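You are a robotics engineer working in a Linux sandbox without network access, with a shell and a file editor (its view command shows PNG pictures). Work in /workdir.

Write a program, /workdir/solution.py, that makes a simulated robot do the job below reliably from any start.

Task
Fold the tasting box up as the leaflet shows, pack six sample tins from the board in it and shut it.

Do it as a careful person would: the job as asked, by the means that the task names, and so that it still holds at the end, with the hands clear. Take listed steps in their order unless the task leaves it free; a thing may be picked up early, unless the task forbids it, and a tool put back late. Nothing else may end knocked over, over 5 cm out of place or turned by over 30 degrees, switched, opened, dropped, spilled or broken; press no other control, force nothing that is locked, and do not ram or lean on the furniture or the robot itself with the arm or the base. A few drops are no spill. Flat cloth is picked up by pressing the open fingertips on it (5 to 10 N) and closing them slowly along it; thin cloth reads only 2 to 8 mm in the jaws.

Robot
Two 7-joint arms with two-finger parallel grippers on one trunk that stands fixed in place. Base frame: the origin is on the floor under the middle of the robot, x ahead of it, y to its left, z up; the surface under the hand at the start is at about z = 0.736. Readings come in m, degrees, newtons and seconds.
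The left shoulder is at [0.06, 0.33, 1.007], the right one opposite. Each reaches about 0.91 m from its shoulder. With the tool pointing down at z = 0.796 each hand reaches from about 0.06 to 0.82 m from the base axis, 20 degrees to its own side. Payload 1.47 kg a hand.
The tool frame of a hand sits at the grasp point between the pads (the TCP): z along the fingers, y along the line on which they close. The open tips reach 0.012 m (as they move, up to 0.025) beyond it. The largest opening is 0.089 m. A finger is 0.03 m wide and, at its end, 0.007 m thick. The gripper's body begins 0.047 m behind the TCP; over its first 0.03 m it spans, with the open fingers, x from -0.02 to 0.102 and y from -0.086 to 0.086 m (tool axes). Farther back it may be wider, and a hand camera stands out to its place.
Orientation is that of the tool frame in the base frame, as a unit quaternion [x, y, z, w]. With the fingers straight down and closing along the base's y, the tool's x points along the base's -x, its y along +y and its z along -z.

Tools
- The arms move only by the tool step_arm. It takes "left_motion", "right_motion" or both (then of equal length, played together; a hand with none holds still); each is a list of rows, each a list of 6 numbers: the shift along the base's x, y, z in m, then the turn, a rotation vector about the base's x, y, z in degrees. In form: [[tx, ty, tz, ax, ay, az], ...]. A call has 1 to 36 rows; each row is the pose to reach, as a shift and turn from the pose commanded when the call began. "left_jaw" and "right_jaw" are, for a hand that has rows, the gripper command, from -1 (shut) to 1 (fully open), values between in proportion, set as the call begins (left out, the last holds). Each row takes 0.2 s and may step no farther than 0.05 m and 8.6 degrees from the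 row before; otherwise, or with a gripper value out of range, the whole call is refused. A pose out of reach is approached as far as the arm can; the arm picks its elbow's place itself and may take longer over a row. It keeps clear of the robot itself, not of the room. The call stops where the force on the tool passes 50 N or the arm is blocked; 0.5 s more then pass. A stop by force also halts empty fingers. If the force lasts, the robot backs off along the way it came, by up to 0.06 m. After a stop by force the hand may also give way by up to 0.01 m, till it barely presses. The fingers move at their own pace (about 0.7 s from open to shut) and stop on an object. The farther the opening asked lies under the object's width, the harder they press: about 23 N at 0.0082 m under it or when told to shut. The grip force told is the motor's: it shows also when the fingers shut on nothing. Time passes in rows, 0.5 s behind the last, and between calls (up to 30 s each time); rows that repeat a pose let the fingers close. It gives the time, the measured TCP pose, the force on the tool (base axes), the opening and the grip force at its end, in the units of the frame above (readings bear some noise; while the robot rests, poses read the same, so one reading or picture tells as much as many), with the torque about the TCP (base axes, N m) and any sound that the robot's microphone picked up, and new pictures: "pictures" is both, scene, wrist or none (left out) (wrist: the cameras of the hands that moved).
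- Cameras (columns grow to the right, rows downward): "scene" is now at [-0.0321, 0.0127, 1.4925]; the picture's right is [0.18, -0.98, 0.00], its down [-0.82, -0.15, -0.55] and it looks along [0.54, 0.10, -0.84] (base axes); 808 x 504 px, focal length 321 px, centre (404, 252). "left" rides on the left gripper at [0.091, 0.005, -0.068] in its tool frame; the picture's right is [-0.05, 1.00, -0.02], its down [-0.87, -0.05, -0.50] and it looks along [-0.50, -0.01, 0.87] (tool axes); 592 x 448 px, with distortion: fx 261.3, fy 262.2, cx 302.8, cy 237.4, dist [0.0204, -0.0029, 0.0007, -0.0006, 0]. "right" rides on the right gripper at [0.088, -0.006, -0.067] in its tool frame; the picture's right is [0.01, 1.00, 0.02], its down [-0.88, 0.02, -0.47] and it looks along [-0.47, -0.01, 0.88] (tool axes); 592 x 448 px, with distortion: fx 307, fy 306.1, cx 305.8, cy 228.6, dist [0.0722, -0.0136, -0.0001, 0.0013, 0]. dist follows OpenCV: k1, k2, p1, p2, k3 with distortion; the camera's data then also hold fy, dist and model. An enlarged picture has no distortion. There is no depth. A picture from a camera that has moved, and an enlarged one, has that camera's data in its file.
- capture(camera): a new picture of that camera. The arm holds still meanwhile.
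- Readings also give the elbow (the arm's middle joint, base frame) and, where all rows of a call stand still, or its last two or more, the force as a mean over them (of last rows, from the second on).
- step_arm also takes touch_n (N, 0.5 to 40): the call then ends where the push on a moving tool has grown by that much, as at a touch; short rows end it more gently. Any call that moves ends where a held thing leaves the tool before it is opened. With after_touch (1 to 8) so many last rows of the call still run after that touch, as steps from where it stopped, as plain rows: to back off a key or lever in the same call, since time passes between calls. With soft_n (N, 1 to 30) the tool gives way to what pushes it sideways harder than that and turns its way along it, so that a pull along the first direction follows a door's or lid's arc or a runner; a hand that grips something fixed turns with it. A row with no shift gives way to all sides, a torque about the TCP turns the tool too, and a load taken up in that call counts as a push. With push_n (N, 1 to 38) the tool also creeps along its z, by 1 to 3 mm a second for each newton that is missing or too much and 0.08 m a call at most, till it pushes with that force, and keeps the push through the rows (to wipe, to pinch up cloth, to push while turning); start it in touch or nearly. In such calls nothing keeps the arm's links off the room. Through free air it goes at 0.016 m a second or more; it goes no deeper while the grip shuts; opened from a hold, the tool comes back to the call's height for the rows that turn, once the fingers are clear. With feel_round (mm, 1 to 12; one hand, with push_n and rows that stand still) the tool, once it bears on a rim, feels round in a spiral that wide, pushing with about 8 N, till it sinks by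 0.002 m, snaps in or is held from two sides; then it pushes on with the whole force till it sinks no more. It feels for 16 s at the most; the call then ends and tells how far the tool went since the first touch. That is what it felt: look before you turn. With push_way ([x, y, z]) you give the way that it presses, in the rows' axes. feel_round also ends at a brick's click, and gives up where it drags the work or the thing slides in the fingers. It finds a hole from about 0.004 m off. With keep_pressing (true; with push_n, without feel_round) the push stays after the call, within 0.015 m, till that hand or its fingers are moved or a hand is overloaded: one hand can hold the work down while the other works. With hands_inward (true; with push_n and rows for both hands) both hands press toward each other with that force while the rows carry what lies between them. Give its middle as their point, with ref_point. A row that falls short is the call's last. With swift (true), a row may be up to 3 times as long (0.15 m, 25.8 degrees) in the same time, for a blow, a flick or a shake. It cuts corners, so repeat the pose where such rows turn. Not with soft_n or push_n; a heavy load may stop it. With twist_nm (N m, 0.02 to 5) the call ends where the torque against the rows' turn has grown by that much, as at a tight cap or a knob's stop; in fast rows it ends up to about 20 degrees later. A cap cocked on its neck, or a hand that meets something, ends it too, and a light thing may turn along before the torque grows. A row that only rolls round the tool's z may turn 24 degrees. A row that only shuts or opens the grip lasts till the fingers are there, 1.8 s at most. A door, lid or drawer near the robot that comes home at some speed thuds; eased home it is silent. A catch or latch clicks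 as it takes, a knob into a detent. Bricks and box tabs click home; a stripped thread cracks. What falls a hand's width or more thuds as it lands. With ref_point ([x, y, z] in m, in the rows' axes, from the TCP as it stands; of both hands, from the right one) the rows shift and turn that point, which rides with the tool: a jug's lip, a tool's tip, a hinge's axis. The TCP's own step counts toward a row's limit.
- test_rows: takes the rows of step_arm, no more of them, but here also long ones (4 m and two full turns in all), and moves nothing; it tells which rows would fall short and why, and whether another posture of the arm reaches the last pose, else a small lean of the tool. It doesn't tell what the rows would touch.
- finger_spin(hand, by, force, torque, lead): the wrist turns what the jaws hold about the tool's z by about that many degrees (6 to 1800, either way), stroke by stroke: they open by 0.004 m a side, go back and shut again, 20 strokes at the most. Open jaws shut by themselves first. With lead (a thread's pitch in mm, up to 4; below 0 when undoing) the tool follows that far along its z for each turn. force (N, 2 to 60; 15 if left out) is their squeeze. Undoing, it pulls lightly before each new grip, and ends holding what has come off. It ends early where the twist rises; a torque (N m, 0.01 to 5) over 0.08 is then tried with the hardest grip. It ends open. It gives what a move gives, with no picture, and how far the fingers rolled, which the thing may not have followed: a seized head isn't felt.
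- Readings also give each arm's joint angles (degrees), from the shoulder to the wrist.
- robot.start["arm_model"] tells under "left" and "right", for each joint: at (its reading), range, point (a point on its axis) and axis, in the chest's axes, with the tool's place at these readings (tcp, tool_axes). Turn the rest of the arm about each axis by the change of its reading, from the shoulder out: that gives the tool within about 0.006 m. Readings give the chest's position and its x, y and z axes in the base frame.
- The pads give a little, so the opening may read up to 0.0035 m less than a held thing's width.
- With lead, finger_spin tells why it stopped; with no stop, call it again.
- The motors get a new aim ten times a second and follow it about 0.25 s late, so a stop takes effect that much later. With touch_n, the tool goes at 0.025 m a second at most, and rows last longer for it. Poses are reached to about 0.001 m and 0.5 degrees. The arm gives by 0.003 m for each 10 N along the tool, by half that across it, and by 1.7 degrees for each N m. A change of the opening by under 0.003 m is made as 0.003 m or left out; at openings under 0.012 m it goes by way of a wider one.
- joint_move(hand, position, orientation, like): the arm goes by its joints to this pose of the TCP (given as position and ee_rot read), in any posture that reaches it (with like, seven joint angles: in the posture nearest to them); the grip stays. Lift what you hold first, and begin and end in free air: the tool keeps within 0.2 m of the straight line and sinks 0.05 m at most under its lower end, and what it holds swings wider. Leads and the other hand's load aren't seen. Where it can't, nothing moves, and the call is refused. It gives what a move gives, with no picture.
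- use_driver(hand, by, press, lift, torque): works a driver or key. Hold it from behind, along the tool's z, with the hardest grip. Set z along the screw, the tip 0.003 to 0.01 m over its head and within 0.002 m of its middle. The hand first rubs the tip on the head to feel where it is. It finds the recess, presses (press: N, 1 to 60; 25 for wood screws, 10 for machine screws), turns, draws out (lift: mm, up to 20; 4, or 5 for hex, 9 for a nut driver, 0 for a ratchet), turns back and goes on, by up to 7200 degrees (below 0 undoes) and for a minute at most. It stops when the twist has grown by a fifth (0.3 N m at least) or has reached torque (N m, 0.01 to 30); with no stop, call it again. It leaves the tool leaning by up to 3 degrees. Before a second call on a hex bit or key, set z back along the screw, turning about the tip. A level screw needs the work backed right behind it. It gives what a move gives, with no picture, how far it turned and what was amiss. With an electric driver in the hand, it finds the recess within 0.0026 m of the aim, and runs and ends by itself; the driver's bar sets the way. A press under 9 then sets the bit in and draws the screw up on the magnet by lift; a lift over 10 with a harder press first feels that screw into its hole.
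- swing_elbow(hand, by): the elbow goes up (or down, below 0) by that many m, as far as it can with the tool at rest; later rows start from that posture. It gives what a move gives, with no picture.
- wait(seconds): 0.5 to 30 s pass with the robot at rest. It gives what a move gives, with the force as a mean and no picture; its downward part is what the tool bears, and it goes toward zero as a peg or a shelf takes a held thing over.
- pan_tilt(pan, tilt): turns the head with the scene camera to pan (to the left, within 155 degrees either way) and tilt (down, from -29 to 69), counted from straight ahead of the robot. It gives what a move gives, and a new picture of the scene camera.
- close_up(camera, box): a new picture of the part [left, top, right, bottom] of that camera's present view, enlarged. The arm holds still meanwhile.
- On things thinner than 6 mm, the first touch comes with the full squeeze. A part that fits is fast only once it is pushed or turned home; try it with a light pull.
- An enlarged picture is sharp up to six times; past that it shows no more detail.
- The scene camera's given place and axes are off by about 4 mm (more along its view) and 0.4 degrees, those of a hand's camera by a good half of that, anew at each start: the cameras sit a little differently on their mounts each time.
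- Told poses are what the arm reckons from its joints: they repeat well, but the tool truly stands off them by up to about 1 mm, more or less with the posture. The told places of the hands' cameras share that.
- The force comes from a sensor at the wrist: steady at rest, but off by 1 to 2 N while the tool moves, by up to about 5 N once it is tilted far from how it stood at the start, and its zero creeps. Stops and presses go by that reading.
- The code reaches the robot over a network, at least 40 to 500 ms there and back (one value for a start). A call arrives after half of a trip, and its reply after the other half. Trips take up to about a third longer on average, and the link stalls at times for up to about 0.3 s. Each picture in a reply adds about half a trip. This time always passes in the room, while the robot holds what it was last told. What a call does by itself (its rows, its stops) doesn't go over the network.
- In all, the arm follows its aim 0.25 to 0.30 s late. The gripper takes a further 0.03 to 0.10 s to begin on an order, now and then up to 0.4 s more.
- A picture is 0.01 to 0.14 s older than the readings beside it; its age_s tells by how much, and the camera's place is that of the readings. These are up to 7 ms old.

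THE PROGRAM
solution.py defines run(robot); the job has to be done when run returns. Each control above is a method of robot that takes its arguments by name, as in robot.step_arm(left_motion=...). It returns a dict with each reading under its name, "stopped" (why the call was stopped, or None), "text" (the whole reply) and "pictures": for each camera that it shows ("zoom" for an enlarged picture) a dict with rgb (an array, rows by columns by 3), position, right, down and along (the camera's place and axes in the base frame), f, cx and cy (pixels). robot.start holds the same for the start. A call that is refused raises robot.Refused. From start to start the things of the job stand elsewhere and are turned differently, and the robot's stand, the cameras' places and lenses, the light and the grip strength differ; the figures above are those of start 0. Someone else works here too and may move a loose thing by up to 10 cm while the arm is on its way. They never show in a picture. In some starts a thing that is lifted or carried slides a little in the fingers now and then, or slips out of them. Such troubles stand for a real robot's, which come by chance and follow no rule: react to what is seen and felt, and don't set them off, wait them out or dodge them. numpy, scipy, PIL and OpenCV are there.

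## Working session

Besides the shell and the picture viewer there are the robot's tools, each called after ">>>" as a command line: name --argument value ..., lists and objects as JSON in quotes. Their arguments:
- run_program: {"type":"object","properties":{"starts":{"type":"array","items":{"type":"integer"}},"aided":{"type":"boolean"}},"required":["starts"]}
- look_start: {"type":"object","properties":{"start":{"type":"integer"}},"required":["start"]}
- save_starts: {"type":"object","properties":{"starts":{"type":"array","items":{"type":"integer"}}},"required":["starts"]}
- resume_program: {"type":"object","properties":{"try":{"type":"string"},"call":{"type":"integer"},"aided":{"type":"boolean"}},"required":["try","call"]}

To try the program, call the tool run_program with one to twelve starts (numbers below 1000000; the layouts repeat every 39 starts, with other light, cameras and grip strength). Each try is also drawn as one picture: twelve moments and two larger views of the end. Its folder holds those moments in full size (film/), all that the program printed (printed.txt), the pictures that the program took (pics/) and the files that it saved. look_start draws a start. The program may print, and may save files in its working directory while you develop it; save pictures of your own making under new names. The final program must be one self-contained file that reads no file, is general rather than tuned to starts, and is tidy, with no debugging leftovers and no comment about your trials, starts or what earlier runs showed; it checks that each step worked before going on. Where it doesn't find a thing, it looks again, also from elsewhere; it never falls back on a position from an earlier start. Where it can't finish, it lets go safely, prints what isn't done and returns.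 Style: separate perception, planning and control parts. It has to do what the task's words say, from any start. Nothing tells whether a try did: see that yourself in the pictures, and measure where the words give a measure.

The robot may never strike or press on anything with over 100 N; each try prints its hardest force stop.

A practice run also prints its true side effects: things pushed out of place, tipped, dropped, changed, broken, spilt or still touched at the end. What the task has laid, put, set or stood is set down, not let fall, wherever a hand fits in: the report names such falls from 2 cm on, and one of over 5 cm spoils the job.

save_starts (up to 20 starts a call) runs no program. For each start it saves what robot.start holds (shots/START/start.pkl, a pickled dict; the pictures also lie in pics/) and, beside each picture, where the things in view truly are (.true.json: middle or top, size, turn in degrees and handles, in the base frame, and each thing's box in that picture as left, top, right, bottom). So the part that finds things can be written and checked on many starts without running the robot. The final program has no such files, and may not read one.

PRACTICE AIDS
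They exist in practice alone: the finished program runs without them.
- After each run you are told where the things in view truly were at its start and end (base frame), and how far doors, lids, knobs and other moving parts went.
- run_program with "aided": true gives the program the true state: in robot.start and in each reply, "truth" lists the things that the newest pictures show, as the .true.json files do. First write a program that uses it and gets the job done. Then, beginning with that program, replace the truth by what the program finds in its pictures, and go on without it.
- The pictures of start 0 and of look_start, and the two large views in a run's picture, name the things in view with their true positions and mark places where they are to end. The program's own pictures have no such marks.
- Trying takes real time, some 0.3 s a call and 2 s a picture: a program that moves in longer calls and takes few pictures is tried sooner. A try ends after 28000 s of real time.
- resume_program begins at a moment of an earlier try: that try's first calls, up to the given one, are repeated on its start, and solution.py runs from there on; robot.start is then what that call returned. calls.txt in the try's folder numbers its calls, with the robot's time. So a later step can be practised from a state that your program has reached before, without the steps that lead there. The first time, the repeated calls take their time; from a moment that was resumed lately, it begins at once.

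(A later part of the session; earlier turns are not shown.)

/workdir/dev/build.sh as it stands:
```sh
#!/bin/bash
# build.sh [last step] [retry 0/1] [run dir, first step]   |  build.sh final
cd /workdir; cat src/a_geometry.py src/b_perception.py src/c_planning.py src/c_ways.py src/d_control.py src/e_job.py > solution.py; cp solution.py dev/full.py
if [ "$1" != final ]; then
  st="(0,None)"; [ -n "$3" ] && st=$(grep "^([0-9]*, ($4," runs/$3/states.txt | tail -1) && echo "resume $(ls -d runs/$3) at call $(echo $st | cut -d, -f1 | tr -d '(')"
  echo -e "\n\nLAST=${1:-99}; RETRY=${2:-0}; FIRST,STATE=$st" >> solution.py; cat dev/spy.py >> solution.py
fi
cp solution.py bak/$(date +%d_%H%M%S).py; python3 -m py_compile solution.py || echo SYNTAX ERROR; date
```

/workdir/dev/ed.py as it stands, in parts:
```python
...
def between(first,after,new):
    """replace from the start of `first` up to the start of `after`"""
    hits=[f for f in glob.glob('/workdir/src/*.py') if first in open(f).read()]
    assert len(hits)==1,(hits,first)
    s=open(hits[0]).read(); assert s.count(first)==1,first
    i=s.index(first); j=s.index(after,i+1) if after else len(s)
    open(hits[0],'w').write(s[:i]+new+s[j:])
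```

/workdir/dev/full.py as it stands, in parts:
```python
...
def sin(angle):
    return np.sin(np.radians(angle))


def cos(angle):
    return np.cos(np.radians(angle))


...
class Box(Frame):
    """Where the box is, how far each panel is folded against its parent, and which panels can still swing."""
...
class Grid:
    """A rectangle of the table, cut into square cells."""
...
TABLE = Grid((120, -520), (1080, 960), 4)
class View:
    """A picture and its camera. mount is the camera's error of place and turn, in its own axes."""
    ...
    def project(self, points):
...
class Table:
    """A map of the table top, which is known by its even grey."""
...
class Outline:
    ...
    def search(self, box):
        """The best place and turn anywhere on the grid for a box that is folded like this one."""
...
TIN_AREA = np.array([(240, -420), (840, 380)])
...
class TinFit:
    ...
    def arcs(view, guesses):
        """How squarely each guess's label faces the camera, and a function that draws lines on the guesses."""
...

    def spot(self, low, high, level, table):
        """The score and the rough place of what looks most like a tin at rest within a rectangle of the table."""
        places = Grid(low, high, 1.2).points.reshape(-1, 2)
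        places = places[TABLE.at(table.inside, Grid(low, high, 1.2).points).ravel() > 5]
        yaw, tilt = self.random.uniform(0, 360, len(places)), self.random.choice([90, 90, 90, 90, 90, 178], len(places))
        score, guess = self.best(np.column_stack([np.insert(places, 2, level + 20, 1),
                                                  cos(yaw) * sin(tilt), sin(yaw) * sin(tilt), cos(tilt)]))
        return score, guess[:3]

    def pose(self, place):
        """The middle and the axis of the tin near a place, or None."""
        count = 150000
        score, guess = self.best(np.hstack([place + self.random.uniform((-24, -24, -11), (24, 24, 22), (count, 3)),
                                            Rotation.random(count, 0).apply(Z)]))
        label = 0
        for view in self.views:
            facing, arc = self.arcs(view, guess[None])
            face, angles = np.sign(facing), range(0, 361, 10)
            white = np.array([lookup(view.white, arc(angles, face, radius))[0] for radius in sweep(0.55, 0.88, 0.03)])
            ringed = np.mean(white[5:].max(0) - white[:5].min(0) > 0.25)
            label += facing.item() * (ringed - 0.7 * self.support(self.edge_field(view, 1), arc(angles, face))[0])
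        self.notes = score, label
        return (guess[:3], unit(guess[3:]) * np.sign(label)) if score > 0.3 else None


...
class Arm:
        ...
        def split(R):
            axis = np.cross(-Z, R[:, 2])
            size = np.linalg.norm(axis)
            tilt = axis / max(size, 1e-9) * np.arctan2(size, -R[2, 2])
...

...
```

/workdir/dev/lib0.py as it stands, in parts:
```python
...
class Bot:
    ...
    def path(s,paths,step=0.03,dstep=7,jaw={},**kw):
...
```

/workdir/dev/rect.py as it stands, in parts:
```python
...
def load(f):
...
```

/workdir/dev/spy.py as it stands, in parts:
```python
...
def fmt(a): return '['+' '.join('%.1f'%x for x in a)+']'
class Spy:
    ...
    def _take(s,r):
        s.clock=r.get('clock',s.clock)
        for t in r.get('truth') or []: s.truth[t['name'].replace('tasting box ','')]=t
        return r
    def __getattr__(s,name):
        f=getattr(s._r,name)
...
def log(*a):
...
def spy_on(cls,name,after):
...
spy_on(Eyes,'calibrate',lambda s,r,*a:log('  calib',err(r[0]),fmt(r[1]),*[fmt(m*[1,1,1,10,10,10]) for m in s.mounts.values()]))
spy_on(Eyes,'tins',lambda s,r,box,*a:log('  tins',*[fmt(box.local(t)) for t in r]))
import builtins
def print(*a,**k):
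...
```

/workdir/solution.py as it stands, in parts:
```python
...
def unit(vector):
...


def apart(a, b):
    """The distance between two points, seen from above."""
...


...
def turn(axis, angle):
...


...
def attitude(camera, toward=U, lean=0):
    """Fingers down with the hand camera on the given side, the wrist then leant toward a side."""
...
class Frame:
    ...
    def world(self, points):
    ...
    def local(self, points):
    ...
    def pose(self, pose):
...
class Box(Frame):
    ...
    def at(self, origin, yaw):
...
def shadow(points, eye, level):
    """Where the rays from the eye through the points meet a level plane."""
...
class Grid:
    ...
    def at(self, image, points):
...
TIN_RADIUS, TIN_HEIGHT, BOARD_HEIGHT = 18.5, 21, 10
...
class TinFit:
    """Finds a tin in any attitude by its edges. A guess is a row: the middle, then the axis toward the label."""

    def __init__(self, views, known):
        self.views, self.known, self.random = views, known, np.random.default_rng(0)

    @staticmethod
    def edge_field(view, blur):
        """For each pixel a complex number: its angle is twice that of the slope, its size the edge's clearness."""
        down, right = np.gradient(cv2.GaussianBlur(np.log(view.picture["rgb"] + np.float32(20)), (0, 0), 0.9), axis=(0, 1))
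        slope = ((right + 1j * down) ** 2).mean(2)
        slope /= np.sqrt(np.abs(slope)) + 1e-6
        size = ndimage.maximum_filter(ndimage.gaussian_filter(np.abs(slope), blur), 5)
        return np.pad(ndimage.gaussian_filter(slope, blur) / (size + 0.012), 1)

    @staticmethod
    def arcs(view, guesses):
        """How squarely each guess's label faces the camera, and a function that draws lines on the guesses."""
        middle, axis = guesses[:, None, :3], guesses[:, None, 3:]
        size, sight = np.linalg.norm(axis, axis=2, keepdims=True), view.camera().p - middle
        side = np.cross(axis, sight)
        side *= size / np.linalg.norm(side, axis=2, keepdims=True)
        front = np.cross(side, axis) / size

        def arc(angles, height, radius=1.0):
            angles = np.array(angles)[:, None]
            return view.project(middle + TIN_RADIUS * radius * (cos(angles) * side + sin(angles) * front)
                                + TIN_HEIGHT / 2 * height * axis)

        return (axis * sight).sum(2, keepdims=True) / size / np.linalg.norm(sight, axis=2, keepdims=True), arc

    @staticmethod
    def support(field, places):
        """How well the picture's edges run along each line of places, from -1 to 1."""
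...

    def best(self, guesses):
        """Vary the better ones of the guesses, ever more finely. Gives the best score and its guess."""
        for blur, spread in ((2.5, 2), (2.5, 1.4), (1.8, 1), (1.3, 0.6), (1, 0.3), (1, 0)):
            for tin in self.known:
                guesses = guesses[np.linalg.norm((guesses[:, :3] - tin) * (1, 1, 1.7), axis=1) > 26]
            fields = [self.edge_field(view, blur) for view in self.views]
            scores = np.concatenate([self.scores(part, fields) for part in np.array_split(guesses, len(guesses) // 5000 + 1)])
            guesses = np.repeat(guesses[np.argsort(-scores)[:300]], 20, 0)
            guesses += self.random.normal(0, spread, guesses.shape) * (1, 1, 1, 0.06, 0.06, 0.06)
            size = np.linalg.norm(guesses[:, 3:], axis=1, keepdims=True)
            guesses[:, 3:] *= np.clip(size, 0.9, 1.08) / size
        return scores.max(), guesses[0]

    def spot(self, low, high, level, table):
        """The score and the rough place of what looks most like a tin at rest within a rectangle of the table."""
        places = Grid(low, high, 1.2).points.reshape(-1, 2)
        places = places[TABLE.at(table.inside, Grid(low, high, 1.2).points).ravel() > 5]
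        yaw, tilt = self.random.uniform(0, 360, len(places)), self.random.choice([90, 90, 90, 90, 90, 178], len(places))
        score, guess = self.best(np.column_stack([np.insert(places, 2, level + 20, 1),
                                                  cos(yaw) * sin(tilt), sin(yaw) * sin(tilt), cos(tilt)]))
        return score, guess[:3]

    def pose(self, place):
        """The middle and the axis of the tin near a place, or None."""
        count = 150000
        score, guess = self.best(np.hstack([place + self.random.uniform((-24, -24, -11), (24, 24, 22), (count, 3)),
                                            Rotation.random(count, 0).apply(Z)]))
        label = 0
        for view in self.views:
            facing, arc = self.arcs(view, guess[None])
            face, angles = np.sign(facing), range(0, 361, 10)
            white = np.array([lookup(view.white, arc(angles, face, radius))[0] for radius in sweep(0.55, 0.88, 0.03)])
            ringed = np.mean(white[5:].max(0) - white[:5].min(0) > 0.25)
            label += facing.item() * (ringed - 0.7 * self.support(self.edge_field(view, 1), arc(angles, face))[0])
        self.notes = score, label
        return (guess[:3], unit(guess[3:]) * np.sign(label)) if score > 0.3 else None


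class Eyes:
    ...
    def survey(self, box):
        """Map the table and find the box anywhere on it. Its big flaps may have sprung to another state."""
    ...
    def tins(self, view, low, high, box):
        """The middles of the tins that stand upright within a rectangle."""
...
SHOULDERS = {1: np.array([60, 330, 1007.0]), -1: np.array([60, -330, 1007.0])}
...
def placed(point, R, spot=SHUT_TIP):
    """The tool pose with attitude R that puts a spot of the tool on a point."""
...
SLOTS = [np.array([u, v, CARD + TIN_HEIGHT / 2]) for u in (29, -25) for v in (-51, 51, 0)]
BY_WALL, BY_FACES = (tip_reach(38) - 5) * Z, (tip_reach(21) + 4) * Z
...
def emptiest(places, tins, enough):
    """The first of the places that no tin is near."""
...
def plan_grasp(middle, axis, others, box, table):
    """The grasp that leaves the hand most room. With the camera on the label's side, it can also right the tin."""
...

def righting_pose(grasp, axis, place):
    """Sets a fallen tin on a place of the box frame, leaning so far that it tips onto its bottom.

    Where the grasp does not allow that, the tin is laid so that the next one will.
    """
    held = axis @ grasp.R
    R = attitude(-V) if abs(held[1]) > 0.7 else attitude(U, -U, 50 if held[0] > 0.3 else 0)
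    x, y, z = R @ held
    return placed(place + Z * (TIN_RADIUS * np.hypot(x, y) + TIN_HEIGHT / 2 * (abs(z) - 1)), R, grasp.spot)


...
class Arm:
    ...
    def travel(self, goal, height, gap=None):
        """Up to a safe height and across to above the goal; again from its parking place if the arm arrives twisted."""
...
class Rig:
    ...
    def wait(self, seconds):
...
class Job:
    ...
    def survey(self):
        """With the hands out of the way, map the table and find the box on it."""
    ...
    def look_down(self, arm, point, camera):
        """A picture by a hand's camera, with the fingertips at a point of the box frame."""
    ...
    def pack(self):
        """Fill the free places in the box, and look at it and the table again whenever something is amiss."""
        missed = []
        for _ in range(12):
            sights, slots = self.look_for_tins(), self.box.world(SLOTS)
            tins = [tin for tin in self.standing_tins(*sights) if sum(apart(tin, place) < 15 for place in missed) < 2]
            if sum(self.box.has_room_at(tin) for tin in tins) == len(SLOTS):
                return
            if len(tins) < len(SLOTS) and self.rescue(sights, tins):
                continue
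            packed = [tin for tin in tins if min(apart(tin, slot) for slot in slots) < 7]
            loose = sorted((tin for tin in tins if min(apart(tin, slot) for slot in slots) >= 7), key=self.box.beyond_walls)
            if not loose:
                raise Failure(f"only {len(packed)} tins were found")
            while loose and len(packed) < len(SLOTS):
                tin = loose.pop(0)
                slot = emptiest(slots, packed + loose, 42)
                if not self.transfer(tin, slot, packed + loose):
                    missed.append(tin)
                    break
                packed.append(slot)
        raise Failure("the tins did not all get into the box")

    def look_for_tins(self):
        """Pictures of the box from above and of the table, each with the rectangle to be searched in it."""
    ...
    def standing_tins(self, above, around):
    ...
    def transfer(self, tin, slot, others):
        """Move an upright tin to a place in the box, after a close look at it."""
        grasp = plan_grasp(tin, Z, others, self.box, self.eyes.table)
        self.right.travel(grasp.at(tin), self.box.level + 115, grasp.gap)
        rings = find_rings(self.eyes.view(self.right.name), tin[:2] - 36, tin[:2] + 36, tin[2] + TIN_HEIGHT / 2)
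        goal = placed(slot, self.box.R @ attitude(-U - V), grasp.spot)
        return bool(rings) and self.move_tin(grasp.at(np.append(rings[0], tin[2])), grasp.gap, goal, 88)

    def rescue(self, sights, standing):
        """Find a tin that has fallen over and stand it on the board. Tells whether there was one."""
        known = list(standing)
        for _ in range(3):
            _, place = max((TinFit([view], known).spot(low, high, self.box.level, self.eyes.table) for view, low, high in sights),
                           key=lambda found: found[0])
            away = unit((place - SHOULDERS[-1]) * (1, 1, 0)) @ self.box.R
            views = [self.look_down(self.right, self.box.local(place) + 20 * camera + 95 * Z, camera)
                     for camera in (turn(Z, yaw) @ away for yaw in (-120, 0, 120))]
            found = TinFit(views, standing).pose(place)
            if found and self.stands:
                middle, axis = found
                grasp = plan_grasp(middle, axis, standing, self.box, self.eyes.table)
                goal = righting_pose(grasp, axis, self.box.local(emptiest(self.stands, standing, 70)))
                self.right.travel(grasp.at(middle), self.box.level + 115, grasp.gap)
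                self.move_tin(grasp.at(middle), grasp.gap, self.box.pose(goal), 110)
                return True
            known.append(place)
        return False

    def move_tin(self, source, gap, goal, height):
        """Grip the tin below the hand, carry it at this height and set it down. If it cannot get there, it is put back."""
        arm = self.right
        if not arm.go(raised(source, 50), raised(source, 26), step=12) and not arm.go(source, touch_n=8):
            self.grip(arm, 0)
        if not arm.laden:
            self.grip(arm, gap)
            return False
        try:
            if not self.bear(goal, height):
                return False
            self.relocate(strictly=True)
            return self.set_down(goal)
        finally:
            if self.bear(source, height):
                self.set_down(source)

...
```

```bash
cd /workdir && python3 - <<'E'
import sys
sys.path.insert(0,'dev'); from ed import *
between('    def rescue(self, sights, standing):','    def move_tin(','''    def find_fallen(self, sights, standing):
        """The middle and the axis of a tin that is not among the standing ones, from looks at it from three sides."""
        known = list(standing)
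        for _ in range(3):
            spots = [TinFit([view], known).spot(low, high, self.box.level, self.eyes.table) for view, low, high in sights]
            _, place = max(spots, key=lambda spot: spot[0])
            away = unit((place - SHOULDERS[-1]) * (1, 1, 0)) @ self.box.R
            views = [self.look_down(self.right, self.box.local(place) + 20 * camera + 95 * Z, camera)
                     for camera in (turn(Z, yaw) @ away for yaw in (-120, 0, 120))]
            found = TinFit(views, standing).pose(place)
            if found:
                return found
            known.append(place)
        return None

    def rescue(self, middle, axis, others):
        """Stand a fallen tin on the board again; if it is upright after all, pack it."""
        grasp = plan_grasp(middle, axis, others, self.box, self.eyes.table)
        if axis[2] > 0.95:
            goal = slot_pose(self.box, emptiest(self.box.world(SLOTS), others, 42))
        else:
            goal = righting_pose(self.box, emptiest(self.stands or [middle], others, 70), grasp, axis)
        self.right.travel(grasp.at(middle), self.box.level + 115, grasp.gap)
        self.move_tin(grasp.at(middle), grasp.gap, goal, 110)

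''')
sub('''            if len(tins) < len(SLOTS) and self.rescue(sights, tins):
                continue
''','''            fallen = len(tins) < len(SLOTS) and self.find_fallen(sights, tins)
            if fallen:
                self.rescue(*fallen, tins)
                continue
''')
sub('''        goal = placed(slot, self.box.R @ attitude(-U - V), grasp.spot)
        return bool(rings) and self.move_tin(grasp.at(np.append(rings[0], tin[2])), grasp.gap, goal, 88)
''','''        return bool(rings) and self.move_tin(grasp.at(np.append(rings[0], tin[2])), grasp.gap, slot_pose(self.box, slot), 88)
''')
between('def righting_pose(',None,'''def slot_pose(box, slot):
    """The jaws stand diagonally in the box, where there is room for them between the tins."""
    return placed(slot, box.R @ attitude(-U - V), BY_WALL)


def righting_pose(box, place, grasp, axis):
    """Sets a fallen tin down, leaning so far that it tips onto its bottom, or else so that the next grasp can do that."""
    held = axis @ grasp.R
    R = box.R @ (attitude(-V) if abs(held[1]) > 0.7 else attitude(U, -U, 50 if held[0] > 0.3 else 0))
    x, y, z = R @ held
    return placed(place + Z * (TIN_RADIUS * np.hypot(x, y) + TIN_HEIGHT / 2 * (abs(z) - 1)), R, grasp.spot)


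''')
sub('''        return score, guess[:3]
''','''        return score, np.append(shadow(guess[:3], self.views[0].camera().p, level + 20), level + 20)
''')
s=open('dev/spy.py').read()
s=s.replace("lambda s,r,box,*a:log('  tins',*[fmt(box.local(t)) for t in r]))","lambda s,r,*a:log('  tins',*[fmt(a[-1].local(t)) for t in r]))")
s=s.replace("        return r\n    def __getattr__","        if r.get('pictures'): s.tins=[t for t in r.get('truth') or [] if t['name']=='sample tin']\n        return r\n    def __getattr__")
s+='''
def note_tin(kind):
    def f(s,r,*a):
        b=SPY.job.box
        pickle.dump(dict(kind=kind,views=[(v.picture,v.mount,v.hiders) for v in s.views],known=s.known,args=a[:3],truth=SPY.tins,inside=SPY.job.eyes.table.inside,box=(b.origin,b.yaw)),open('tin_%03d_%s%d.pkl'%(SPY.n,kind,s.views[0].warmth.shape[0]),'wb'))
        if kind=='spot': log('  spot %.2f'%r[0],fmt(b.local(r[1])))
        else:
            t=min(SPY.tins,key=lambda t:apart(np.array(t['centre'])*1000,a[0]),default=None)
            log('  pose',fmt(s.notes),r and fmt(b.local(r[0]))+fmt(r[1]@b.R),'truth',t and fmt(b.local(np.array(t['centre'])*1000))+str(t['tilt']))
    return f
spy_on(TinFit,'spot',note_tin('spot')); spy_on(TinFit,'pose',note_tin('pose'))
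'''
open('dev/spy.py','w').write(s)
E
cat > dev/drop.py <<'E'

def tweak(job):
    rng=np.random.default_rng(SEED); arm=job.right
    job.survey()
    loose=sorted(job.standing_tins(*job.look_for_tins()),key=job.box.beyond_walls)
    for k,tin in enumerate(loose):
        where=PLAN[k]
        if where is None: continue
        if isinstance(where,int):
            job.transfer(tin,job.box.world(SLOTS[where]),loose[k+1:]); continue
        g=plan_grasp(tin,-Z,loose[k+1:],job.box,job.eyes.table)
        arm.travel(g.at(tin),job.box.level+115,g.gap)
        u,v,yaw,z=where; d=turn(Z,yaw)@U
        spot=job.box.world((u,v,z)) if u is not None else tin+Z*10
        job.move_tin(g.at(tin),g.gap,placed(spot,job.box.R@attitude(d,-d,50),g.spot),110)
    log('LAID')
    try: job.pack()
    except Failure as e: print('FAIL',e)
    for t in SPY.tins: print(job.box.local(np.array(t['centre'])*1000),t['tilt'])
    raise SystemExit
E
dev/build.sh 99 0 068_start0 16; cat dev/drop.py >> solution.py; echo "SEED=0; PLAN=[0,(25,10,0,40),(-92,30,0,45),(None,None,30,0),None,None]" >> solution.py
```

```text
resume runs/068_start0 at call 307
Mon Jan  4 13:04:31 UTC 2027
```

>>> resume_program --try "068_start0" --call 307 --aided true

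```text
start 0: the program ran to its end; ended at 652 s after 68 calls; force stops 0; side effects: none; picture: runs/070_start0/film.png
truly, at the start (base frame, m): tasting box middle [0.488, 0.217, 0.738], turned -104.0 degrees; sample tin middle [0.476, -0.179, 0.757], turned -33.0 degrees; tasting box inside top [0.49, 0.217, 0.739], turned -104.0 degrees; sample tin middle [0.411, -0.06, 0.757], turned -138.0 degrees; sample tin middle [0.551, -0.178, 0.757], turned -73.0 degrees; sample tin middle [0.408, -0.14, 0.757], turned 45.0 degrees; sample tin middle [0.555, -0.107, 0.757], turned -127.0 degrees; sample tin middle [0.465, -0.077, 0.757], turned -89.0 degrees; tasting box right side middle [0.461, 0.11, 0.738], turned to 0.0 degrees (shut 90.0, open 0.0); board middle [0.478, -0.122, 0.741], turned -93.0 degrees; tasting box right front ear middle [0.369, 0.133, 0.738], turned to -0.0 degrees (shut 90.0, open 0.0); tasting box front wall middle [0.397, 0.24, 0.738], turned to -0.0 degrees (shut 90.0, open 0.0); tasting box wall top middle [0.371, 0.247, 0.738], turned to -0.0 degrees (shut 90.0, open 0.0); tasting box inner wall middle [0.345, 0.253, 0.738], turned to 0.0 degrees (shut 90.0, open 0.0); tasting box right back ear middle [0.551, 0.088, 0.738], turned to 0.0 degrees (shut 90.0, open 0.0); tasting box back wall middle [0.578, 0.195, 0.738], turned to -0.0 degrees (shut 90.0, open 0.0)
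truly, at the end (base frame, m): tasting box middle [0.484, 0.133, 0.738], turned -5.0 degrees; sample tin middle [0.537, 0.159, 0.75], turned -138.0 degrees; tasting box inside top [0.484, 0.135, 0.739], turned -5.0 degrees; sample tin middle [0.453, -0.103, 0.757], turned -88.0 degrees; sample tin middle [0.452, 0.037, 0.754], turned -7.0 degrees; sample tin middle [0.407, -0.14, 0.757], turned 45.0 degrees; sample tin middle [0.551, -0.178, 0.757], turned -73.0 degrees; sample tin middle [0.475, -0.179, 0.757], turned -33.0 degrees; tasting box right side middle [0.57, 0.126, 0.762], turned to 89.6 degrees (shut 90.0, open 0.0); tasting box right front ear middle [0.536, 0.063, 0.762], turned to 89.6 degrees (shut 90.0, open 0.0); tasting box right lid wing middle [0.577, 0.265, 0.831], turned to 92.3 degrees (shut 90.0, open 0.0); tasting box right back ear middle [0.549, 0.195, 0.762], turned to 86.0 degrees (shut 90.0, open 0.0); tasting box wall top middle [0.479, 0.067, 0.786], turned to 84.9 degrees (shut 90.0, open 0.0); tasting box inner wall middle [0.479, 0.071, 0.763], turned to 94.2 degrees (shut 90.0, open 0.0); tasting box front wall middle [0.478, 0.064, 0.762], turned to 89.4 degrees (shut 90.0, open 0.0); tasting box back wall middle [0.491, 0.219, 0.755], turned to 43.5 degrees (shut 90.0, open 0.0)
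truly, parts that move: tasting box right side turns from 90 (shut) to 0 (open) degrees: 0 at the start, 0 to 89.6 on the way, 89.6 at the end; tasting box right front ear turns from 90 (shut) to 0 (open) degrees: -0 at the start, -0 to 89.6 on the way, 89.6 at the end; tasting box front wall turns from 90 (shut) to 0 (open) degrees: -0 at the start, -0 to 89.4 on the way, 89.4 at the end; tasting box wall top turns from 90 (shut) to 0 (open) degrees: -0 at the start, -0 to 84.9 on the way, 84.9 at the end; tasting box inner wall turns from 90 (shut) to 0 (open) degrees: 0 at the start, 0 to 94.2 on the way, 94.2 at the end; tasting box right back ear turns from 90 (shut) to 0 (open) degrees: 0 at the start, 0 to 86 on the way, 86 at the end; tasting box back wall turns from 90 (shut) to 0 (open) degrees: -0 at the start, -0 to 43.5 on the way, 43.5 at the end; tasting box lid flap turns from 90 (shut) to 0 (open) degrees: 71 at the start, 71 to 71 on the way, 71 at the end
FAIL the right hand cannot reach its place
[ 30.2 -51.   13.9] 0
[-237.7   11.6   20.9] 0
[-98.3  23.9  17.9] 88
[-278.3   54.4   20.9] 0
[-304.6  -92.2   20.9] 0
[-311.7  -16.5   20.9] 0
```

```bash
cd /workdir && tr -s ' ' < runs/070_start0/log.txt | cut -c1-260 | sed 's/stopped in row.*as much as was asked.*/touch/' | head -80
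```

```text
309 548s R[-65.9 -35.2 100.8] F[0.0 0.0 0.1] g30 top=85 Rfe=90 in=94 fw=89 Rs=90 tuck=71 Rbe=86 Ls=90
310 549s L[342.8 -10.9 145.7] F[0.1 -0.3 0.6] g0 
311 551s L[389.2 -23.0 283.0] F[0.4 -0.4 0.4] g0 bw=44
312 552s R[-66.0 -35.3 145.2] F[0.0 0.0 -0.3] g30 
313 555s R[-504.0 -129.2 284.9] F[0.4 -0.5 0.0] g0 Rw=92 Lw=92
315 555s fit [483.6 132.8 85.3] q1.00 err[-0.4 -0.2 0.1 0.3] 
316 559s R[25.2 1.0 161.2] F[-0.0 0.3 -0.2] g88 Lbe=86
317 560s 
319 563s R[-504.0 -128.7 285.4] F[0.0 0.0 -0.3] g0 
320 563s fit [483.9 132.9 85.4] q1.00 err[-0.1 -0.1 0.1 0.4] 
321 563s tins 
321 563s tins [-279.2 54.5 20.5] [-198.2 57.1 20.5] [-234.4 -90.3 20.5] [-304.5 -92.0 20.5] [-311.6 -16.3 20.5] [-211.7 1.8 20.5] 
322 567s R[-197.2 57.0 92.4] F[0.0 -0.1 0.7] g56 
324 569s R[-199.3 56.9 44.9] F[-0.2 -0.3 0.3] g56 
325 571s R[-199.0 56.7 18.8] F[-0.1 -0.2 0.3] g56 
326 572s R[-199.1 56.8 15.9] F[0.0 0.0 0.2] g35 
327 574s R[-199.1 57.3 64.9] F[0.1 -0.2 -0.2] g35 
328 576s R[28.9 -52.0 62.8] F[-0.2 0.2 0.1] g35 
329 576s fit [484.1 132.8 85.4] q1.00 err[0.1 -0.2 0.1 0.4] 
330 578s R[29.5 -51.1 33.9] F[0.0 -0.1 0.3] g35 
331 580s R[29.1 -51.2 9.2] F[-0.4 -0.2 0.4] g35 > touch
332 581s R[29.2 -51.1 9.8] F[0.1 -0.1 0.2] g42 
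333 583s R[29.2 -51.6 91.8] F[0.0 -0.2 0.2] g42 
334 585s R[-210.3 3.1 94.2] F[-0.1 -0.0 0.0] g56 Lfe=90
335 588s R[-211.8 2.6 44.8] F[-0.1 -0.0 0.3] g56 
336 589s R[-211.5 1.9 37.9] F[-0.1 0.2 1.3] g56 > touch
337 590s R[-211.6 1.9 38.0] F[0.2 0.0 1.5] g56 
338 591s R[-211.8 2.8 94.8] F[-0.2 0.4 -0.2] g56 
339 592s R[-233.1 -89.6 95.4] F[0.6 0.2 0.1] g56 
340 594s R[-233.7 -89.1 43.7] F[-0.1 0.2 0.1] g56 
341 596s R[-232.8 -89.5 18.6] F[0.1 0.0 0.2] g56 
342 597s R[-232.0 -89.1 16.5] F[-0.2 0.6 1.0] g34 
343 598s R[-232.8 -87.9 88.1] F[0.4 0.1 -0.6] g34 
344 604s R[-87.6 28.9 94.4] F[0.3 0.1 -0.3] g34 
345 604s fit [483.9 132.8 85.4] q1.00 err[-0.1 -0.2 0.1 0.4] 
346 606s R[-87.5 28.8 67.3] F[-0.0 0.3 0.1] g34 
347 608s R[-87.8 29.1 36.9] F[0.3 0.2 0.1] g34 
348 609s R[-88.3 29.0 37.1] F[0.4 0.4 0.1] g42 
349 610s R[-88.7 28.6 99.1] F[0.4 0.1 0.1] g42 
350 613s R[-278.0 55.1 95.8] F[0.4 0.1 0.1] g56 
351 615s R[-278.4 55.5 44.3] F[-0.0 0.4 0.2] g56 
352 617s R[-277.6 55.5 24.9] F[-0.0 0.4 0.1] g56 > touch
353 618s R[-277.7 55.1 25.2] F[0.2 0.2 0.3] g56 
353 618s LAID 
354 619s R[-278.6 55.4 85.3] F[-0.1 0.1 0.2] g56 
355 622s R[24.3 0.2 162.0] F[0.2 0.0 -0.1] g88 
356 623s 
358 627s R[-502.0 -126.9 284.2] F[-0.1 0.2 0.2] g0 
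359 627s fit [483.8 133.0 85.4] q1.00 err[-0.2 0.0 0.1 0.4] 
360 627s tins [29.1 -50.5 13.5] 
360 627s tins [29.4 -50.4 13.5] [-279.3 54.4 20.5] [-312.7 -16.6 20.5] [-305.5 -92.3 20.5] [-238.7 11.5 20.5] 
360 627s spot 0.62 [166.6 -136.7 20.0] 
360 627s spot 0.61 [-77.3 3.8 20.0] 
361 633s R[-25.6 -138.7 171.1] F[-0.4 -0.0 0.2] g89 > right hand out of reach, approached as far as the arm can: row 9 (row 9: the arm is stretched; short by 0.012 m and 1.0 degrees) 
362 634s R[-24.1 -138.0 170.5] F[0.1 -0.2 0.0] g89 > right hand out of reach, approached as far as the arm can: row 1 (row 1: the arm is stretched; short by 0.032 m and 3.0 degrees) 
363 635s R[-23.0 -137.8 170.2] F[-0.2 0.2 0.2] g89 > right hand out of reach, approached as far as the arm can: row 1 (row 1: the arm is stretched; short by 0.032 m and 3.0 degrees) 
364 636s R[-22.5 -137.4 170.1] F[0.0 0.0 0.0] g89 > right hand out of reach, approached as far as the arm can: row 1 (row 1: the arm is stretched; short by 0.031 m and 3.0 degrees) 
365 637s R[-21.3 -136.8 169.3] F[-0.2 0.2 0.4] g89 > right hand out of reach, approached as far as the arm can: row 1 (row 1: the arm is stretched; short by 0.031 m and 3.0 degrees) 
366 638s R[-19.6 -136.6 168.7] F[0.0 -0.1 0.4] g89 > right hand out of reach, approached as far as the arm can: row 1 (row 1: the arm is stretched; short by 0.03 m and 3.0 degrees) 
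367 640s R[-18.8 -136.1 167.9] F[-0.3 -0.1 0.3] g89 > right hand out of reach, approached as far as the arm can: row 1 (row 1: the arm is stretched; short by 0.029 m and 3.0 degrees) 
368 643s R[-505.0 -126.9 285.4] F[-0.1 -0.1 0.0] g0 
369 646s R[-24.0 -139.5 171.9] F[0.1 0.1 0.6] g89 > right hand out of reach, approached as far as the arm can: row 9 (row 9: the arm is stretched; short by 0.01 m and 1.0 degrees) 
370 647s R[-23.1 -139.0 170.3] F[-0.2 0.3 0.0] g89 > right hand out of reach, approached as far as the arm can: row 1 (row 1: the arm is stretched; short by 0.032 m and 3.0 degrees) 
371 648s R[-22.2 -138.4 170.3] F[-0.4 0.1 0.0] g89 > right hand out of reach, approached as far as the arm can: row 1 (row 1: the arm is stretched; short by 0.031 m and 3.0 degrees) 
372 649s R[-20.5 -137.6 169.2] F[-0.4 -0.1 0.5] g89 > right hand out of reach, approached as far as the arm can: row 1 (row 1: the arm is stretched; short by 0.03 m and 3.0 degrees) 
373 650s R[-19.3 -137.1 168.8] F[-0.2 0.2 0.2] g89 > right hand out of reach, approached as far as the arm can: row 1 (row 1: the arm is stretched; short by 0.03 m and 3.0 degrees) 
374 651s R[-18.6 -136.2 167.7] F[-0.5 0.1 0.4] g89 > right hand out of reach, approached as far as the arm can: row 1 (row 1: the arm is stretched; short by 0.028 m and 3.0 degrees) 
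375 652s R[-17.1 -136.1 167.5] F[-0.3 0.3 0.2] g89 > right hand out of reach, approached as far as the arm can: row 1 (row 1: the arm is stretched; short by 0.058 m and 6.0 degrees) 
375 652s SAY FAIL the right hand cannot reach its place 
375 652s SAY [ 30.2 -51. 13.9] 0 
375 652s SAY [-237.7 11.6 20.9] 0 
375 652s SAY [-98.3 23.9 17.9] 88 
375 652s SAY [-278.3 54.4 20.9] 0 
375 652s SAY [-304.6 -92.2 20.9] 0 
375 652s SAY [-311.7 -16.5 20.9] 0 
```

```bash
cd /workdir && cat > dev/cyl.py <<'E'
import sys,glob,pickle,re,os,time
sys.path.insert(0,'dev')
from full import *
import rect
from types import SimpleNamespace as NS
np.set_printoptions(suppress=True,precision=2,linewidth=170)
def draw(view,tin):
    im=view.picture['rgb'][...,::-1].copy()
    c=view.project(tin[:3]).astype(int); h=int(42*view.picture['f']/np.linalg.norm(view.camera().p-tin[:3])); k=90/h
    crop=cv2.warpAffine(im,np.float32([[k,0,90-k*c[0]],[0,k,90-k*c[1]]]),(180,180),flags=cv2.INTER_CUBIC)
    f,arc=TinFit.arcs(view,tin[None])
    for pts in (arc(range(0,361,20),np.sign(f)),arc(range(0,181,20),-np.sign(f))):
        for p in (pts[0]-c)*k+90: cv2.circle(crop,tuple(p.astype(int).tolist()),1,(0,0,255),-1)
    return crop
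LAST={}
_b=TinFit.best
def best(s,g): LAST['r']=r=_b(s,g); return r
TinFit.best=best
def show(ims,n=9):
    ims=ims+[ims[0]*0]*(-len(ims)%n); cv2.imwrite('view/a.png',np.vstack([np.hstack(ims[i:i+n]) for i in range(0,len(ims),n)]))
def closes():
    for f in sorted(glob.glob('runs/*/drops.pkl')):
        D=pickle.load(open(f,'rb'))
        for r in D['recs']:
            if r['kind']=='close': yield f,[View(p,D['mounts']['right']) for p in r['pics']],[],r['at']+20*Z,[r['truth']]
    for f in sorted(glob.glob('runs/*/tin_*pose*.pkl')):
        D=pickle.load(open(f,'rb')); yield f,[View(*v) for v in D['views']],D['known'],D['args'][0],D['truth']
def spots():
    for f in sorted(glob.glob('runs/*/drops.pkl')):
        D=pickle.load(open(f,'rb')); box=Box(*D['box']); T=Table(View(D['table'],D['mounts']['scene']),box.level)
        a,b=D['recs'][:2]; tr=b['truth']; known=[np.array(t['centre'])*1000 for t in tr if t['tilt']<5]
        yield f,View(a['pic'],D['mounts']['right']),known,(box.origin[:2]-150,box.origin[:2]+150),box,T,tr
        yield f,View(b['pic'],D['mounts']['scene'],b['hiders']),known,TIN_AREA,box,T,tr
    for f in sorted(glob.glob('runs/*/tin_*spot*.pkl')):
        D=pickle.load(open(f,'rb')); yield f,View(*D['views'][0]),D['known'],D['args'][:2],Box(*D['box']),NS(inside=D['inside']),D['truth']
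if __name__=='__main__':
    ims=[]; pat=sys.argv[2] if len(sys.argv)>2 else ''
    if sys.argv[1]=='pose':
        for f,views,known,at,tr in closes():
            if not re.search(pat,f): continue
            S=TinFit(views,known); t0=time.time(); r=S.pose(at); g=LAST['r'][1]
            t=min(tr,key=lambda t:apart(np.array(t['centre'])*1000,g))
            print(f[5:-4],np.array(S.notes),g[:3]-np.array(t['centre'])*1000,r and 'tilt %.0f/%d'%(np.degrees(np.arccos(r[1][2])),t['tilt']),'size %.2f'%np.linalg.norm(g[3:]),'%.1fs'%(time.time()-t0))
            ims+=[draw(v,g) for v in views]
    else:
        for f,view,known,rect_,box,T,tr in spots():
            if not re.search(pat,f): continue
            known=list(known); out=''; t0=time.time()
            for k in range(3):
                sc,p=TinFit([view],known).spot(*rect_,box,T); known.append(p); ims.append(draw(view,LAST['r'][1]))
                d=min(apart(np.array(t['centre'])*1000,p) for t in tr); out+='  %.2f %s'%(sc,'ok%.0f'%d if d<24 else 'X(%d %d)'%tuple(box.local(p)[:2]))
            print(f[5:-4],sum(t['tilt']>5 for t in tr),out,'%.1fs'%((time.time()-t0)/3))
    show(ims)
E
python3 - <<'E'
import sys
sys.path.insert(0,'/workdir/dev'); from ed import *
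between('    def spot(self, low','    def pose(self, place)','''    def spot(self, low, high, box, table):
        """The score and the rough place of what looks most like a tin at rest within a rectangle of the table."""
        places, level = np.insert(Grid(low, high, 1.2).points, 2, box.level + 20, -1), box.level + 20
        places = places[(TABLE.at(table.inside, places) > 5) & (box.local(places)[..., 0] < 90)]
        yaw, tilt = self.random.uniform(0, 360, len(places)), self.random.choice([90, 90, 90, 90, 90, 178], len(places))
        score, guess = self.best(np.column_stack([places, cos(yaw) * sin(tilt), sin(yaw) * sin(tilt), cos(tilt)]))
        return score, np.append(shadow(guess[:3], self.views[0].camera().p, level), level)

''')
sub("spot(low, high, self.box.level, self.eyes.table)","spot(low, high, self.box, self.eyes.table)")
E
sed -i 's/args=a\[:3\]/args=a[:2]/' dev/spy.py; dev/build.sh 99 0 >/dev/null; python3 dev/cyl.py pose; python3 dev/cyl.py spot
```

```text
069_start0/drops [0.63 0.83] [ 0.43  0.4  -1.17] tilt 146/144 size 0.94 2.2s
069_start0/drops [ 0.73 -1.52] [ 0.44 -0.36  0.79] tilt 179/180 size 0.90 2.2s
069_start0/drops 2   0.67 ok2  0.54 X(-51 8)  0.50 X(-50 -26) 0.4s
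069_start0/drops 2   0.64 ok8  0.59 X(-55 5)  0.57 ok1 0.9s
070_start0/tin_360_spot448 1   0.54 X(-52 8)  0.54 X(-51 -24)  0.53 ok15 0.4s
070_start0/tin_360_spot504 1   0.60 X(-77 8)  0.58 X(-70 -34)  0.59 X(-56 32) 1.0s
```

View /workdir/view/a.png

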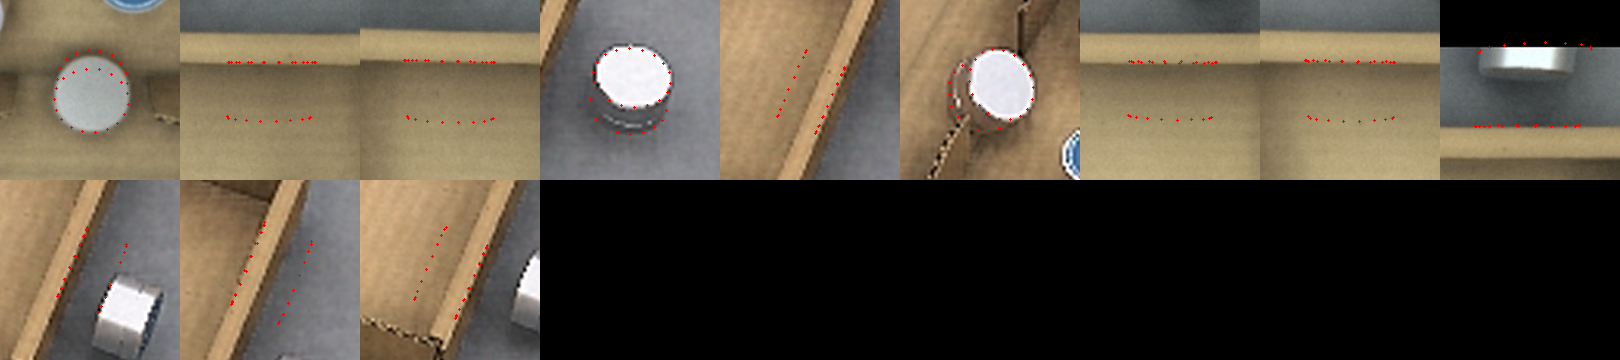

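```bash
cd /workdir && python3 - <<'E'
import sys
sys.path.insert(0,'/workdir/dev'); from ed import *
between('''    @staticmethod
    def support(field, places):''','    def best(self, guesses)','''    @staticmethod
    def support(field, lines):
        """How well the picture's edges follow the lines, from -1 to 1. Edges of one direction alone count little."""
        way = np.hstack([np.diff(line @ (1, 1j)) for line in lines]) + 1e-9
        middles = np.hstack([line[:, 1:] + line[:, :-1] for line in lines]) / 2
        column, row = np.clip(middles + 1.5, 0, np.array(field.shape[::-1]) - 1).astype(int).T
        found = -(field[row, column].T * way.conj() / way).real
        slant = np.angle(way / way[:, :1] * (way[:, :1] / way[:, 4:5]))
        one, other = (np.average(found, 1, np.abs(way) * share(slant) ** 2 + 1e-9) for share in (np.cos, np.sin))
        return (one + other + np.minimum(one, other)) / 3

    def scores(self, guesses, fields):
        total, along = 0, np.linspace(-1, 1, 4)[:, None]
        for view, field in zip(self.views, fields):
            facing, arc = self.arcs(view, guesses)
            total += self.support(field, [arc(range(0, 361, 20), np.sign(facing)), arc(range(0, 181, 20), -np.sign(facing)),
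                                          arc(range(40, 141, 20), 0.35), arc([0], along), arc([180], along)])
        return total / len(self.views)

''')
sub("slant = np.angle(way / way[:, :1] * (way[:, :1] / way[:, 4:5]))","slant = np.angle(way / way[:, 4:5])")
sub("face, angles = np.sign(facing), range(0, 361, 10)","face, angles = np.sign(facing), range(0, 361, 20)")
sub("self.edge_field(view, 1), arc(angles, face))[0])","self.edge_field(view, 1), [arc(angles, face)])[0])")
E
dev/build.sh 99 0 >/dev/null; python3 dev/cyl.py pose; python3 dev/cyl.py spot
python3 - <<'E'
s=open('/workdir/dev/drop.py').read()
s=s.replace("""        g=plan_grasp(tin,-Z,loose[k+1:],job.box,job.eyes.table)
""","""        arm.travel(placed(tin+130*Z,attitude(U)),job.box.level+115,89); job.rig.wait(1)
        T=[np.array(t['centre'])*1000 for t in (job.eyes.view('right'),SPY.tins)[1]]; T.sort(key=lambda t:apart(t,tin)); tin=T[0]
        g=plan_grasp(tin,-Z,T[1:],job.box,job.eyes.table)
""")
open('/workdir/dev/drop.py','w').write(s)
E
dev/build.sh 99 0 068_start0 16; cat dev/drop.py >> solution.py; echo "SEED=0; PLAN=[0,(15,10,20,30),(-90,30,0,35),(None,None,30,0),None,None]" >> solution.py
```

```text
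069_start0/drops [0.59 0.88] [ 0.66  0.13 -1.21] tilt 147/144 size 0.94 2.9s
069_start0/drops [ 0.67 -1.44] [ 0.46 -0.36  1.45] tilt 178/180 size 0.90 2.8s
069_start0/drops 2   0.84 ok1  0.38 X(-42 -91)  0.36 X(-41 85) 0.5s
069_start0/drops 2   0.60 ok4  0.64 ok3  0.48 X(-313 65) 1.3s
070_start0/tin_360_spot448 1   0.39 X(66 78)  0.39 X(-44 90)  0.38 X(72 -44) 0.5s
070_start0/tin_360_spot504 1   0.48 X(-314 65)  0.46 ok3  0.45 X(-48 -91) 1.3s
resume runs/068_start0 at call 307
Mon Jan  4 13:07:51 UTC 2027
```

>>> resume_program --try "068_start0" --call 307 --aided true

```text
start 0: the program ran to its end; ended at 1117 s after 333 calls; force stops 0; side effects: none; picture: runs/071_start0/film.png
truly, at the start (base frame, m): tasting box middle [0.488, 0.217, 0.738], turned -104.0 degrees; sample tin middle [0.476, -0.179, 0.757], turned -33.0 degrees; tasting box inside top [0.49, 0.217, 0.739], turned -104.0 degrees; sample tin middle [0.411, -0.06, 0.757], turned -138.0 degrees; sample tin middle [0.551, -0.178, 0.757], turned -73.0 degrees; sample tin middle [0.408, -0.14, 0.757], turned 45.0 degrees; sample tin middle [0.555, -0.107, 0.757], turned -127.0 degrees; sample tin middle [0.465, -0.077, 0.757], turned -89.0 degrees; tasting box right side middle [0.461, 0.11, 0.738], turned to 0.0 degrees (shut 90.0, open 0.0); board middle [0.478, -0.122, 0.741], turned -93.0 degrees; tasting box right front ear middle [0.369, 0.133, 0.738], turned to -0.0 degrees (shut 90.0, open 0.0); tasting box front wall middle [0.397, 0.24, 0.738], turned to -0.0 degrees (shut 90.0, open 0.0); tasting box wall top middle [0.371, 0.247, 0.738], turned to -0.0 degrees (shut 90.0, open 0.0); tasting box inner wall middle [0.345, 0.253, 0.738], turned to 0.0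 degrees (shut 90.0, open 0.0); tasting box right back ear middle [0.551, 0.088, 0.738], turned to 0.0 degrees (shut 90.0, open 0.0); tasting box back wall middle [0.578, 0.195, 0.738], turned to -0.0 degrees (shut 90.0, open 0.0)
truly, at the end (base frame, m): tasting box middle [0.484, 0.133, 0.738], turned -5.0 degrees; sample tin middle [0.537, 0.158, 0.75], turned -138.0 degrees; tasting box inside top [0.484, 0.135, 0.739], turned -5.0 degrees; sample tin middle [0.454, -0.103, 0.757], turned -88.0 degrees; sample tin middle [0.554, -0.121, 0.757], turned 139.0 degrees; sample tin middle [0.416, -0.141, 0.764], turned -163.0 degrees; sample tin middle [0.552, -0.179, 0.757], turned -70.0 degrees; sample tin middle [0.477, -0.178, 0.757], turned -33.0 degrees; board middle [0.482, -0.12, 0.741], turned -92.0 degrees; tasting box front wall middle [0.478, 0.064, 0.762], turned to 89.4 degrees (shut 90.0, open 0.0); tasting box wall top middle [0.479, 0.067, 0.786], turned to 84.9 degrees (shut 90.0, open 0.0); tasting box inner wall middle [0.479, 0.071, 0.763], turned to 94.2 degrees (shut 90.0, open 0.0); tasting box lid flap middle [0.5, 0.32, 0.878], turned to 71.0 degrees (shut 90.0, open 0.0); tasting box left side middle [0.398, 0.14, 0.762], turned to 89.8 degrees (shut 90.0, open 0.0); burr spring middle [0.631, -0.409, 0.742], turned -61.0 degrees; tasting box lid middle [0.496, 0.283, 0.816], turned to 0.6 degrees (shut 90.0, open 0.0)
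truly, parts that move: tasting box right side turns from 90 (shut) to 0 (open) degrees: 0 at the start, 0 to 89.6 on the way, 89.6 at the end; tasting box right front ear turns from 90 (shut) to 0 (open) degrees: -0 at the start, -0 to 89.6 on the way, 89.6 at the end; tasting box front wall turns from 90 (shut) to 0 (open) degrees: -0 at the start, -0 to 89.4 on the way, 89.4 at the end; tasting box wall top turns from 90 (shut) to 0 (open) degrees: -0 at the start, -0 to 84.9 on the way, 84.9 at the end; tasting box inner wall turns from 90 (shut) to 0 (open) degrees: 0 at the start, 0 to 94.2 on the way, 94.2 at the end; tasting box right back ear turns from 90 (shut) to 0 (open) degrees: 0 at the start, 0 to 86 on the way, 86 at the end; tasting box back wall turns from 90 (shut) to 0 (open) degrees: -0 at the start, -0 to 43.5 on the way, 43.5 at the end; tasting box lid flap turns from 90 (shut) to 0 (open) degrees: 71 at the start, 71 to 71 on the way, 71 at the end
FAIL the tins did not all get into the box
[ 29.4 -51.   13.9] 0
[-237.4   10.6   20.9] 0
[-247.3  -90.5   20.9] 0
[-281.7   49.2   27.9] 88
[-305.3  -93.2   20.9] 0
[-310.3  -18.3   20.9] 0
```

```bash
cd /workdir && cat > dev/tl.sh <<'E'
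#!/bin/bash
# tl.sh run : tin log
tr -s ' ' < /workdir/runs/$1/log.txt | sed 's/stopped in row.*as much as was asked.*/touch/; s/approached as far.*//' | awk '/LAID|STEP.* pack/{f=1} f' | python3 -c "
import sys,re
g0=None
for l in sys.stdin:
    m=re.search(r' R\[.*? g(\d+)',l)
    if ' fit ' in l or ' tins' in l or len(l.split())<3: continue
    if m and '>' not in l and (m[1]==g0 or int(m[1])>52 or m[1]=='0'): g0=m[1]; continue
    if m: g0=m[1]
    print(l.rstrip()[:150])"
E
chmod +x dev/tl.sh; dev/tl.sh 071_start0 | head -70; python3 dev/cyl.py pose 071 >/dev/null
```

```text
368 637s LAID
369 638s R[-272.8 52.6 90.0] F[0.5 0.6 0.4] g42
375 647s spot 0.40 [-45.4 -90.7 20.0]
375 647s spot 0.48 [-96.6 25.3 20.0]
384 663s pose [0.4 0.3] [-96.5 22.9 16.6][-1.0 -0.0 0.0] truth [-96.2 23.1 17.9]88
388 674s R[-105.2 22.5 11.1] F[-0.2 -0.0 0.5] g35
392 684s R[-224.7 -90.7 59.1] F[0.3 0.3 0.0] g0 > stopped in row 3 (right hand): the held thing left the tool; the commanded pose is now the measured 
399 692s spot 0.41 [-44.4 -90.0 20.0]
399 692s spot 0.55 [-269.8 -75.8 20.0]
408 707s pose [0.4 0.3] [-269.0 -67.3 26.4][0.9 0.3 0.0] truth [-269.1 -68.2 27.9]88
412 716s R[-261.9 -64.9 20.8] F[-0.3 0.2 0.4] g35
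417 724s R[-224.6 -91.1 30.0] F[0.4 -0.2 0.3] g35 > touch
418 725s R[-225.2 -91.0 30.3] F[0.2 0.5 0.2] g43
425 735s spot 0.37 [72.2 43.1 20.0]
425 735s spot 0.46 [-314.3 66.6 20.0]
434 750s pose [0.4 -0.1] [-315.9 51.9 8.5][0.0 -1.0 0.1] truth [-281.8 49.2 27.9]88
435 757s R[-316.3 51.9 90.5] F[-0.4 -0.1 0.0] g38
439 763s R[-316.5 52.3 13.5] F[0.1 0.3 0.2] g38
446 771s spot 0.40 [-45.0 -91.1 20.0]
446 771s spot 0.47 [-313.7 64.3 20.0]
455 786s pose [0.4 -0.1] [-315.8 52.3 8.6][0.0 -1.0 0.1] truth [-281.6 49.1 27.9]88
456 792s R[-315.9 52.2 91.2] F[-0.2 0.6 0.4] g38
460 798s R[-315.8 52.1 13.0] F[-0.2 0.2 0.3] g38
467 807s spot 0.39 [-44.8 -91.0 20.0]
467 807s spot 0.46 [-313.8 64.7 20.0]
476 823s pose [0.4 -0.0] [-315.6 51.3 8.2][0.0 -1.0 0.1] truth [-281.6 49.2 27.9]88
477 829s R[-314.8 50.6 91.6] F[-0.0 0.3 -0.1] g38
481 836s R[-316.1 51.8 12.5] F[0.3 0.1 0.3] g38
488 844s spot 0.42 [-45.1 90.0 20.0]
488 844s spot 0.46 [-313.6 65.9 20.0]
497 859s pose [0.4 0.1] [-316.2 51.6 7.9][0.0 -1.0 0.1] truth [-281.8 49.1 27.9]88
498 866s R[-315.8 51.6 91.1] F[0.0 0.0 0.0] g38
502 872s R[-315.8 51.9 13.0] F[0.2 -0.1 0.0] g38
509 880s spot 0.40 [-44.6 -87.0 20.0]
509 880s spot 0.48 [-313.2 65.2 20.0]
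518 895s pose [0.4 -0.0] [-315.4 51.7 7.7][-0.0 -1.0 0.1] truth [-281.6 49.2 27.9]88
519 901s R[-315.8 51.2 90.5] F[-0.2 0.2 -0.1] g38
523 908s R[-315.8 52.5 13.6] F[-0.4 -0.1 0.0] g38
529 920s JOINT MOVE right [-13.4, 6.4, 8.3, 96.6, -0.9, 76.9, -4.8]
531 920s spot 0.39 [-41.3 89.2 20.0]
531 920s spot 0.47 [-313.7 64.9 20.0]
540 935s pose [0.4 -0.0] [-316.0 51.6 7.6][0.0 -1.0 0.1] truth [-281.8 49.0 27.9]88
541 941s R[-316.4 51.5 90.7] F[-0.8 -0.1 0.2] g38
545 948s R[-315.9 52.1 12.6] F[-0.4 -0.3 0.4] g38
552 955s spot 0.40 [-44.8 -90.5 20.0]
552 955s spot 0.46 [-313.9 66.7 20.0]
561 970s pose [0.4 -0.0] [-315.7 51.4 6.7][-0.0 -1.0 0.1] truth [-281.7 49.1 27.9]88
562 977s R[-315.7 51.7 90.5] F[-0.6 -0.0 0.0] g38
566 983s R[-315.6 51.4 11.6] F[-0.3 0.3 0.3] g38
572 995s JOINT MOVE right [-14.1, 6.5, 9.1, 96.4, -1.1, 77.1, -4.8]
574 995s spot 0.39 [-42.9 87.6 20.0]
574 995s spot 0.47 [-313.4 65.1 20.0]
583 1010s pose [0.4 -0.0] [-315.7 52.3 7.3][-0.0 -1.0 0.0] truth [-281.6 49.4 27.9]88
584 1016s R[-316.1 53.0 90.2] F[-0.2 0.1 -0.3] g38
588 1023s R[-315.7 51.9 12.4] F[-0.5 0.2 0.2] g38
595 1032s spot 0.37 [-44.7 87.9 20.0]
595 1032s spot 0.45 [-48.7 -91.7 20.0]
604 1048s pose [0.2 -0.2] None truth [29.2 -51.0 13.9]0
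604 1048s spot 0.42 [-45.3 90.9 20.0]
604 1048s spot 0.44 [-314.9 64.4 20.0]
613 1064s pose [0.4 -0.0] [-315.4 51.8 7.6][-0.0 -1.0 0.1] truth [-281.8 49.2 27.9]88
614 1071s R[-315.6 51.9 90.4] F[-0.1 0.2 -0.4] g38
618 1077s R[-315.4 51.6 12.9] F[-0.5 -0.2 0.0] g38
624 1090s JOINT MOVE right [-11.9, 6.7, 6.8, 96.1, -0.8, 77.4, -4.9]
626 1090s spot 0.39 [-44.4 87.9 20.0]
626 1090s spot 0.45 [-313.6 65.8 20.0]
635 1104s pose [0.4 -0.0] [-315.6 51.7 7.3][-0.0 -1.0 0.0] truth [-281.7 49.2 27.9]88
636 1111s R[-315.4 51.2 91.1] F[-0.9 0.1 -0.1] g38
640 1117s R[-314.8 51.8 12.2] F[-0.9 0.0 -0.1] g38
640 1117s SAY [ 29.4 -51. 13.9] 0
```

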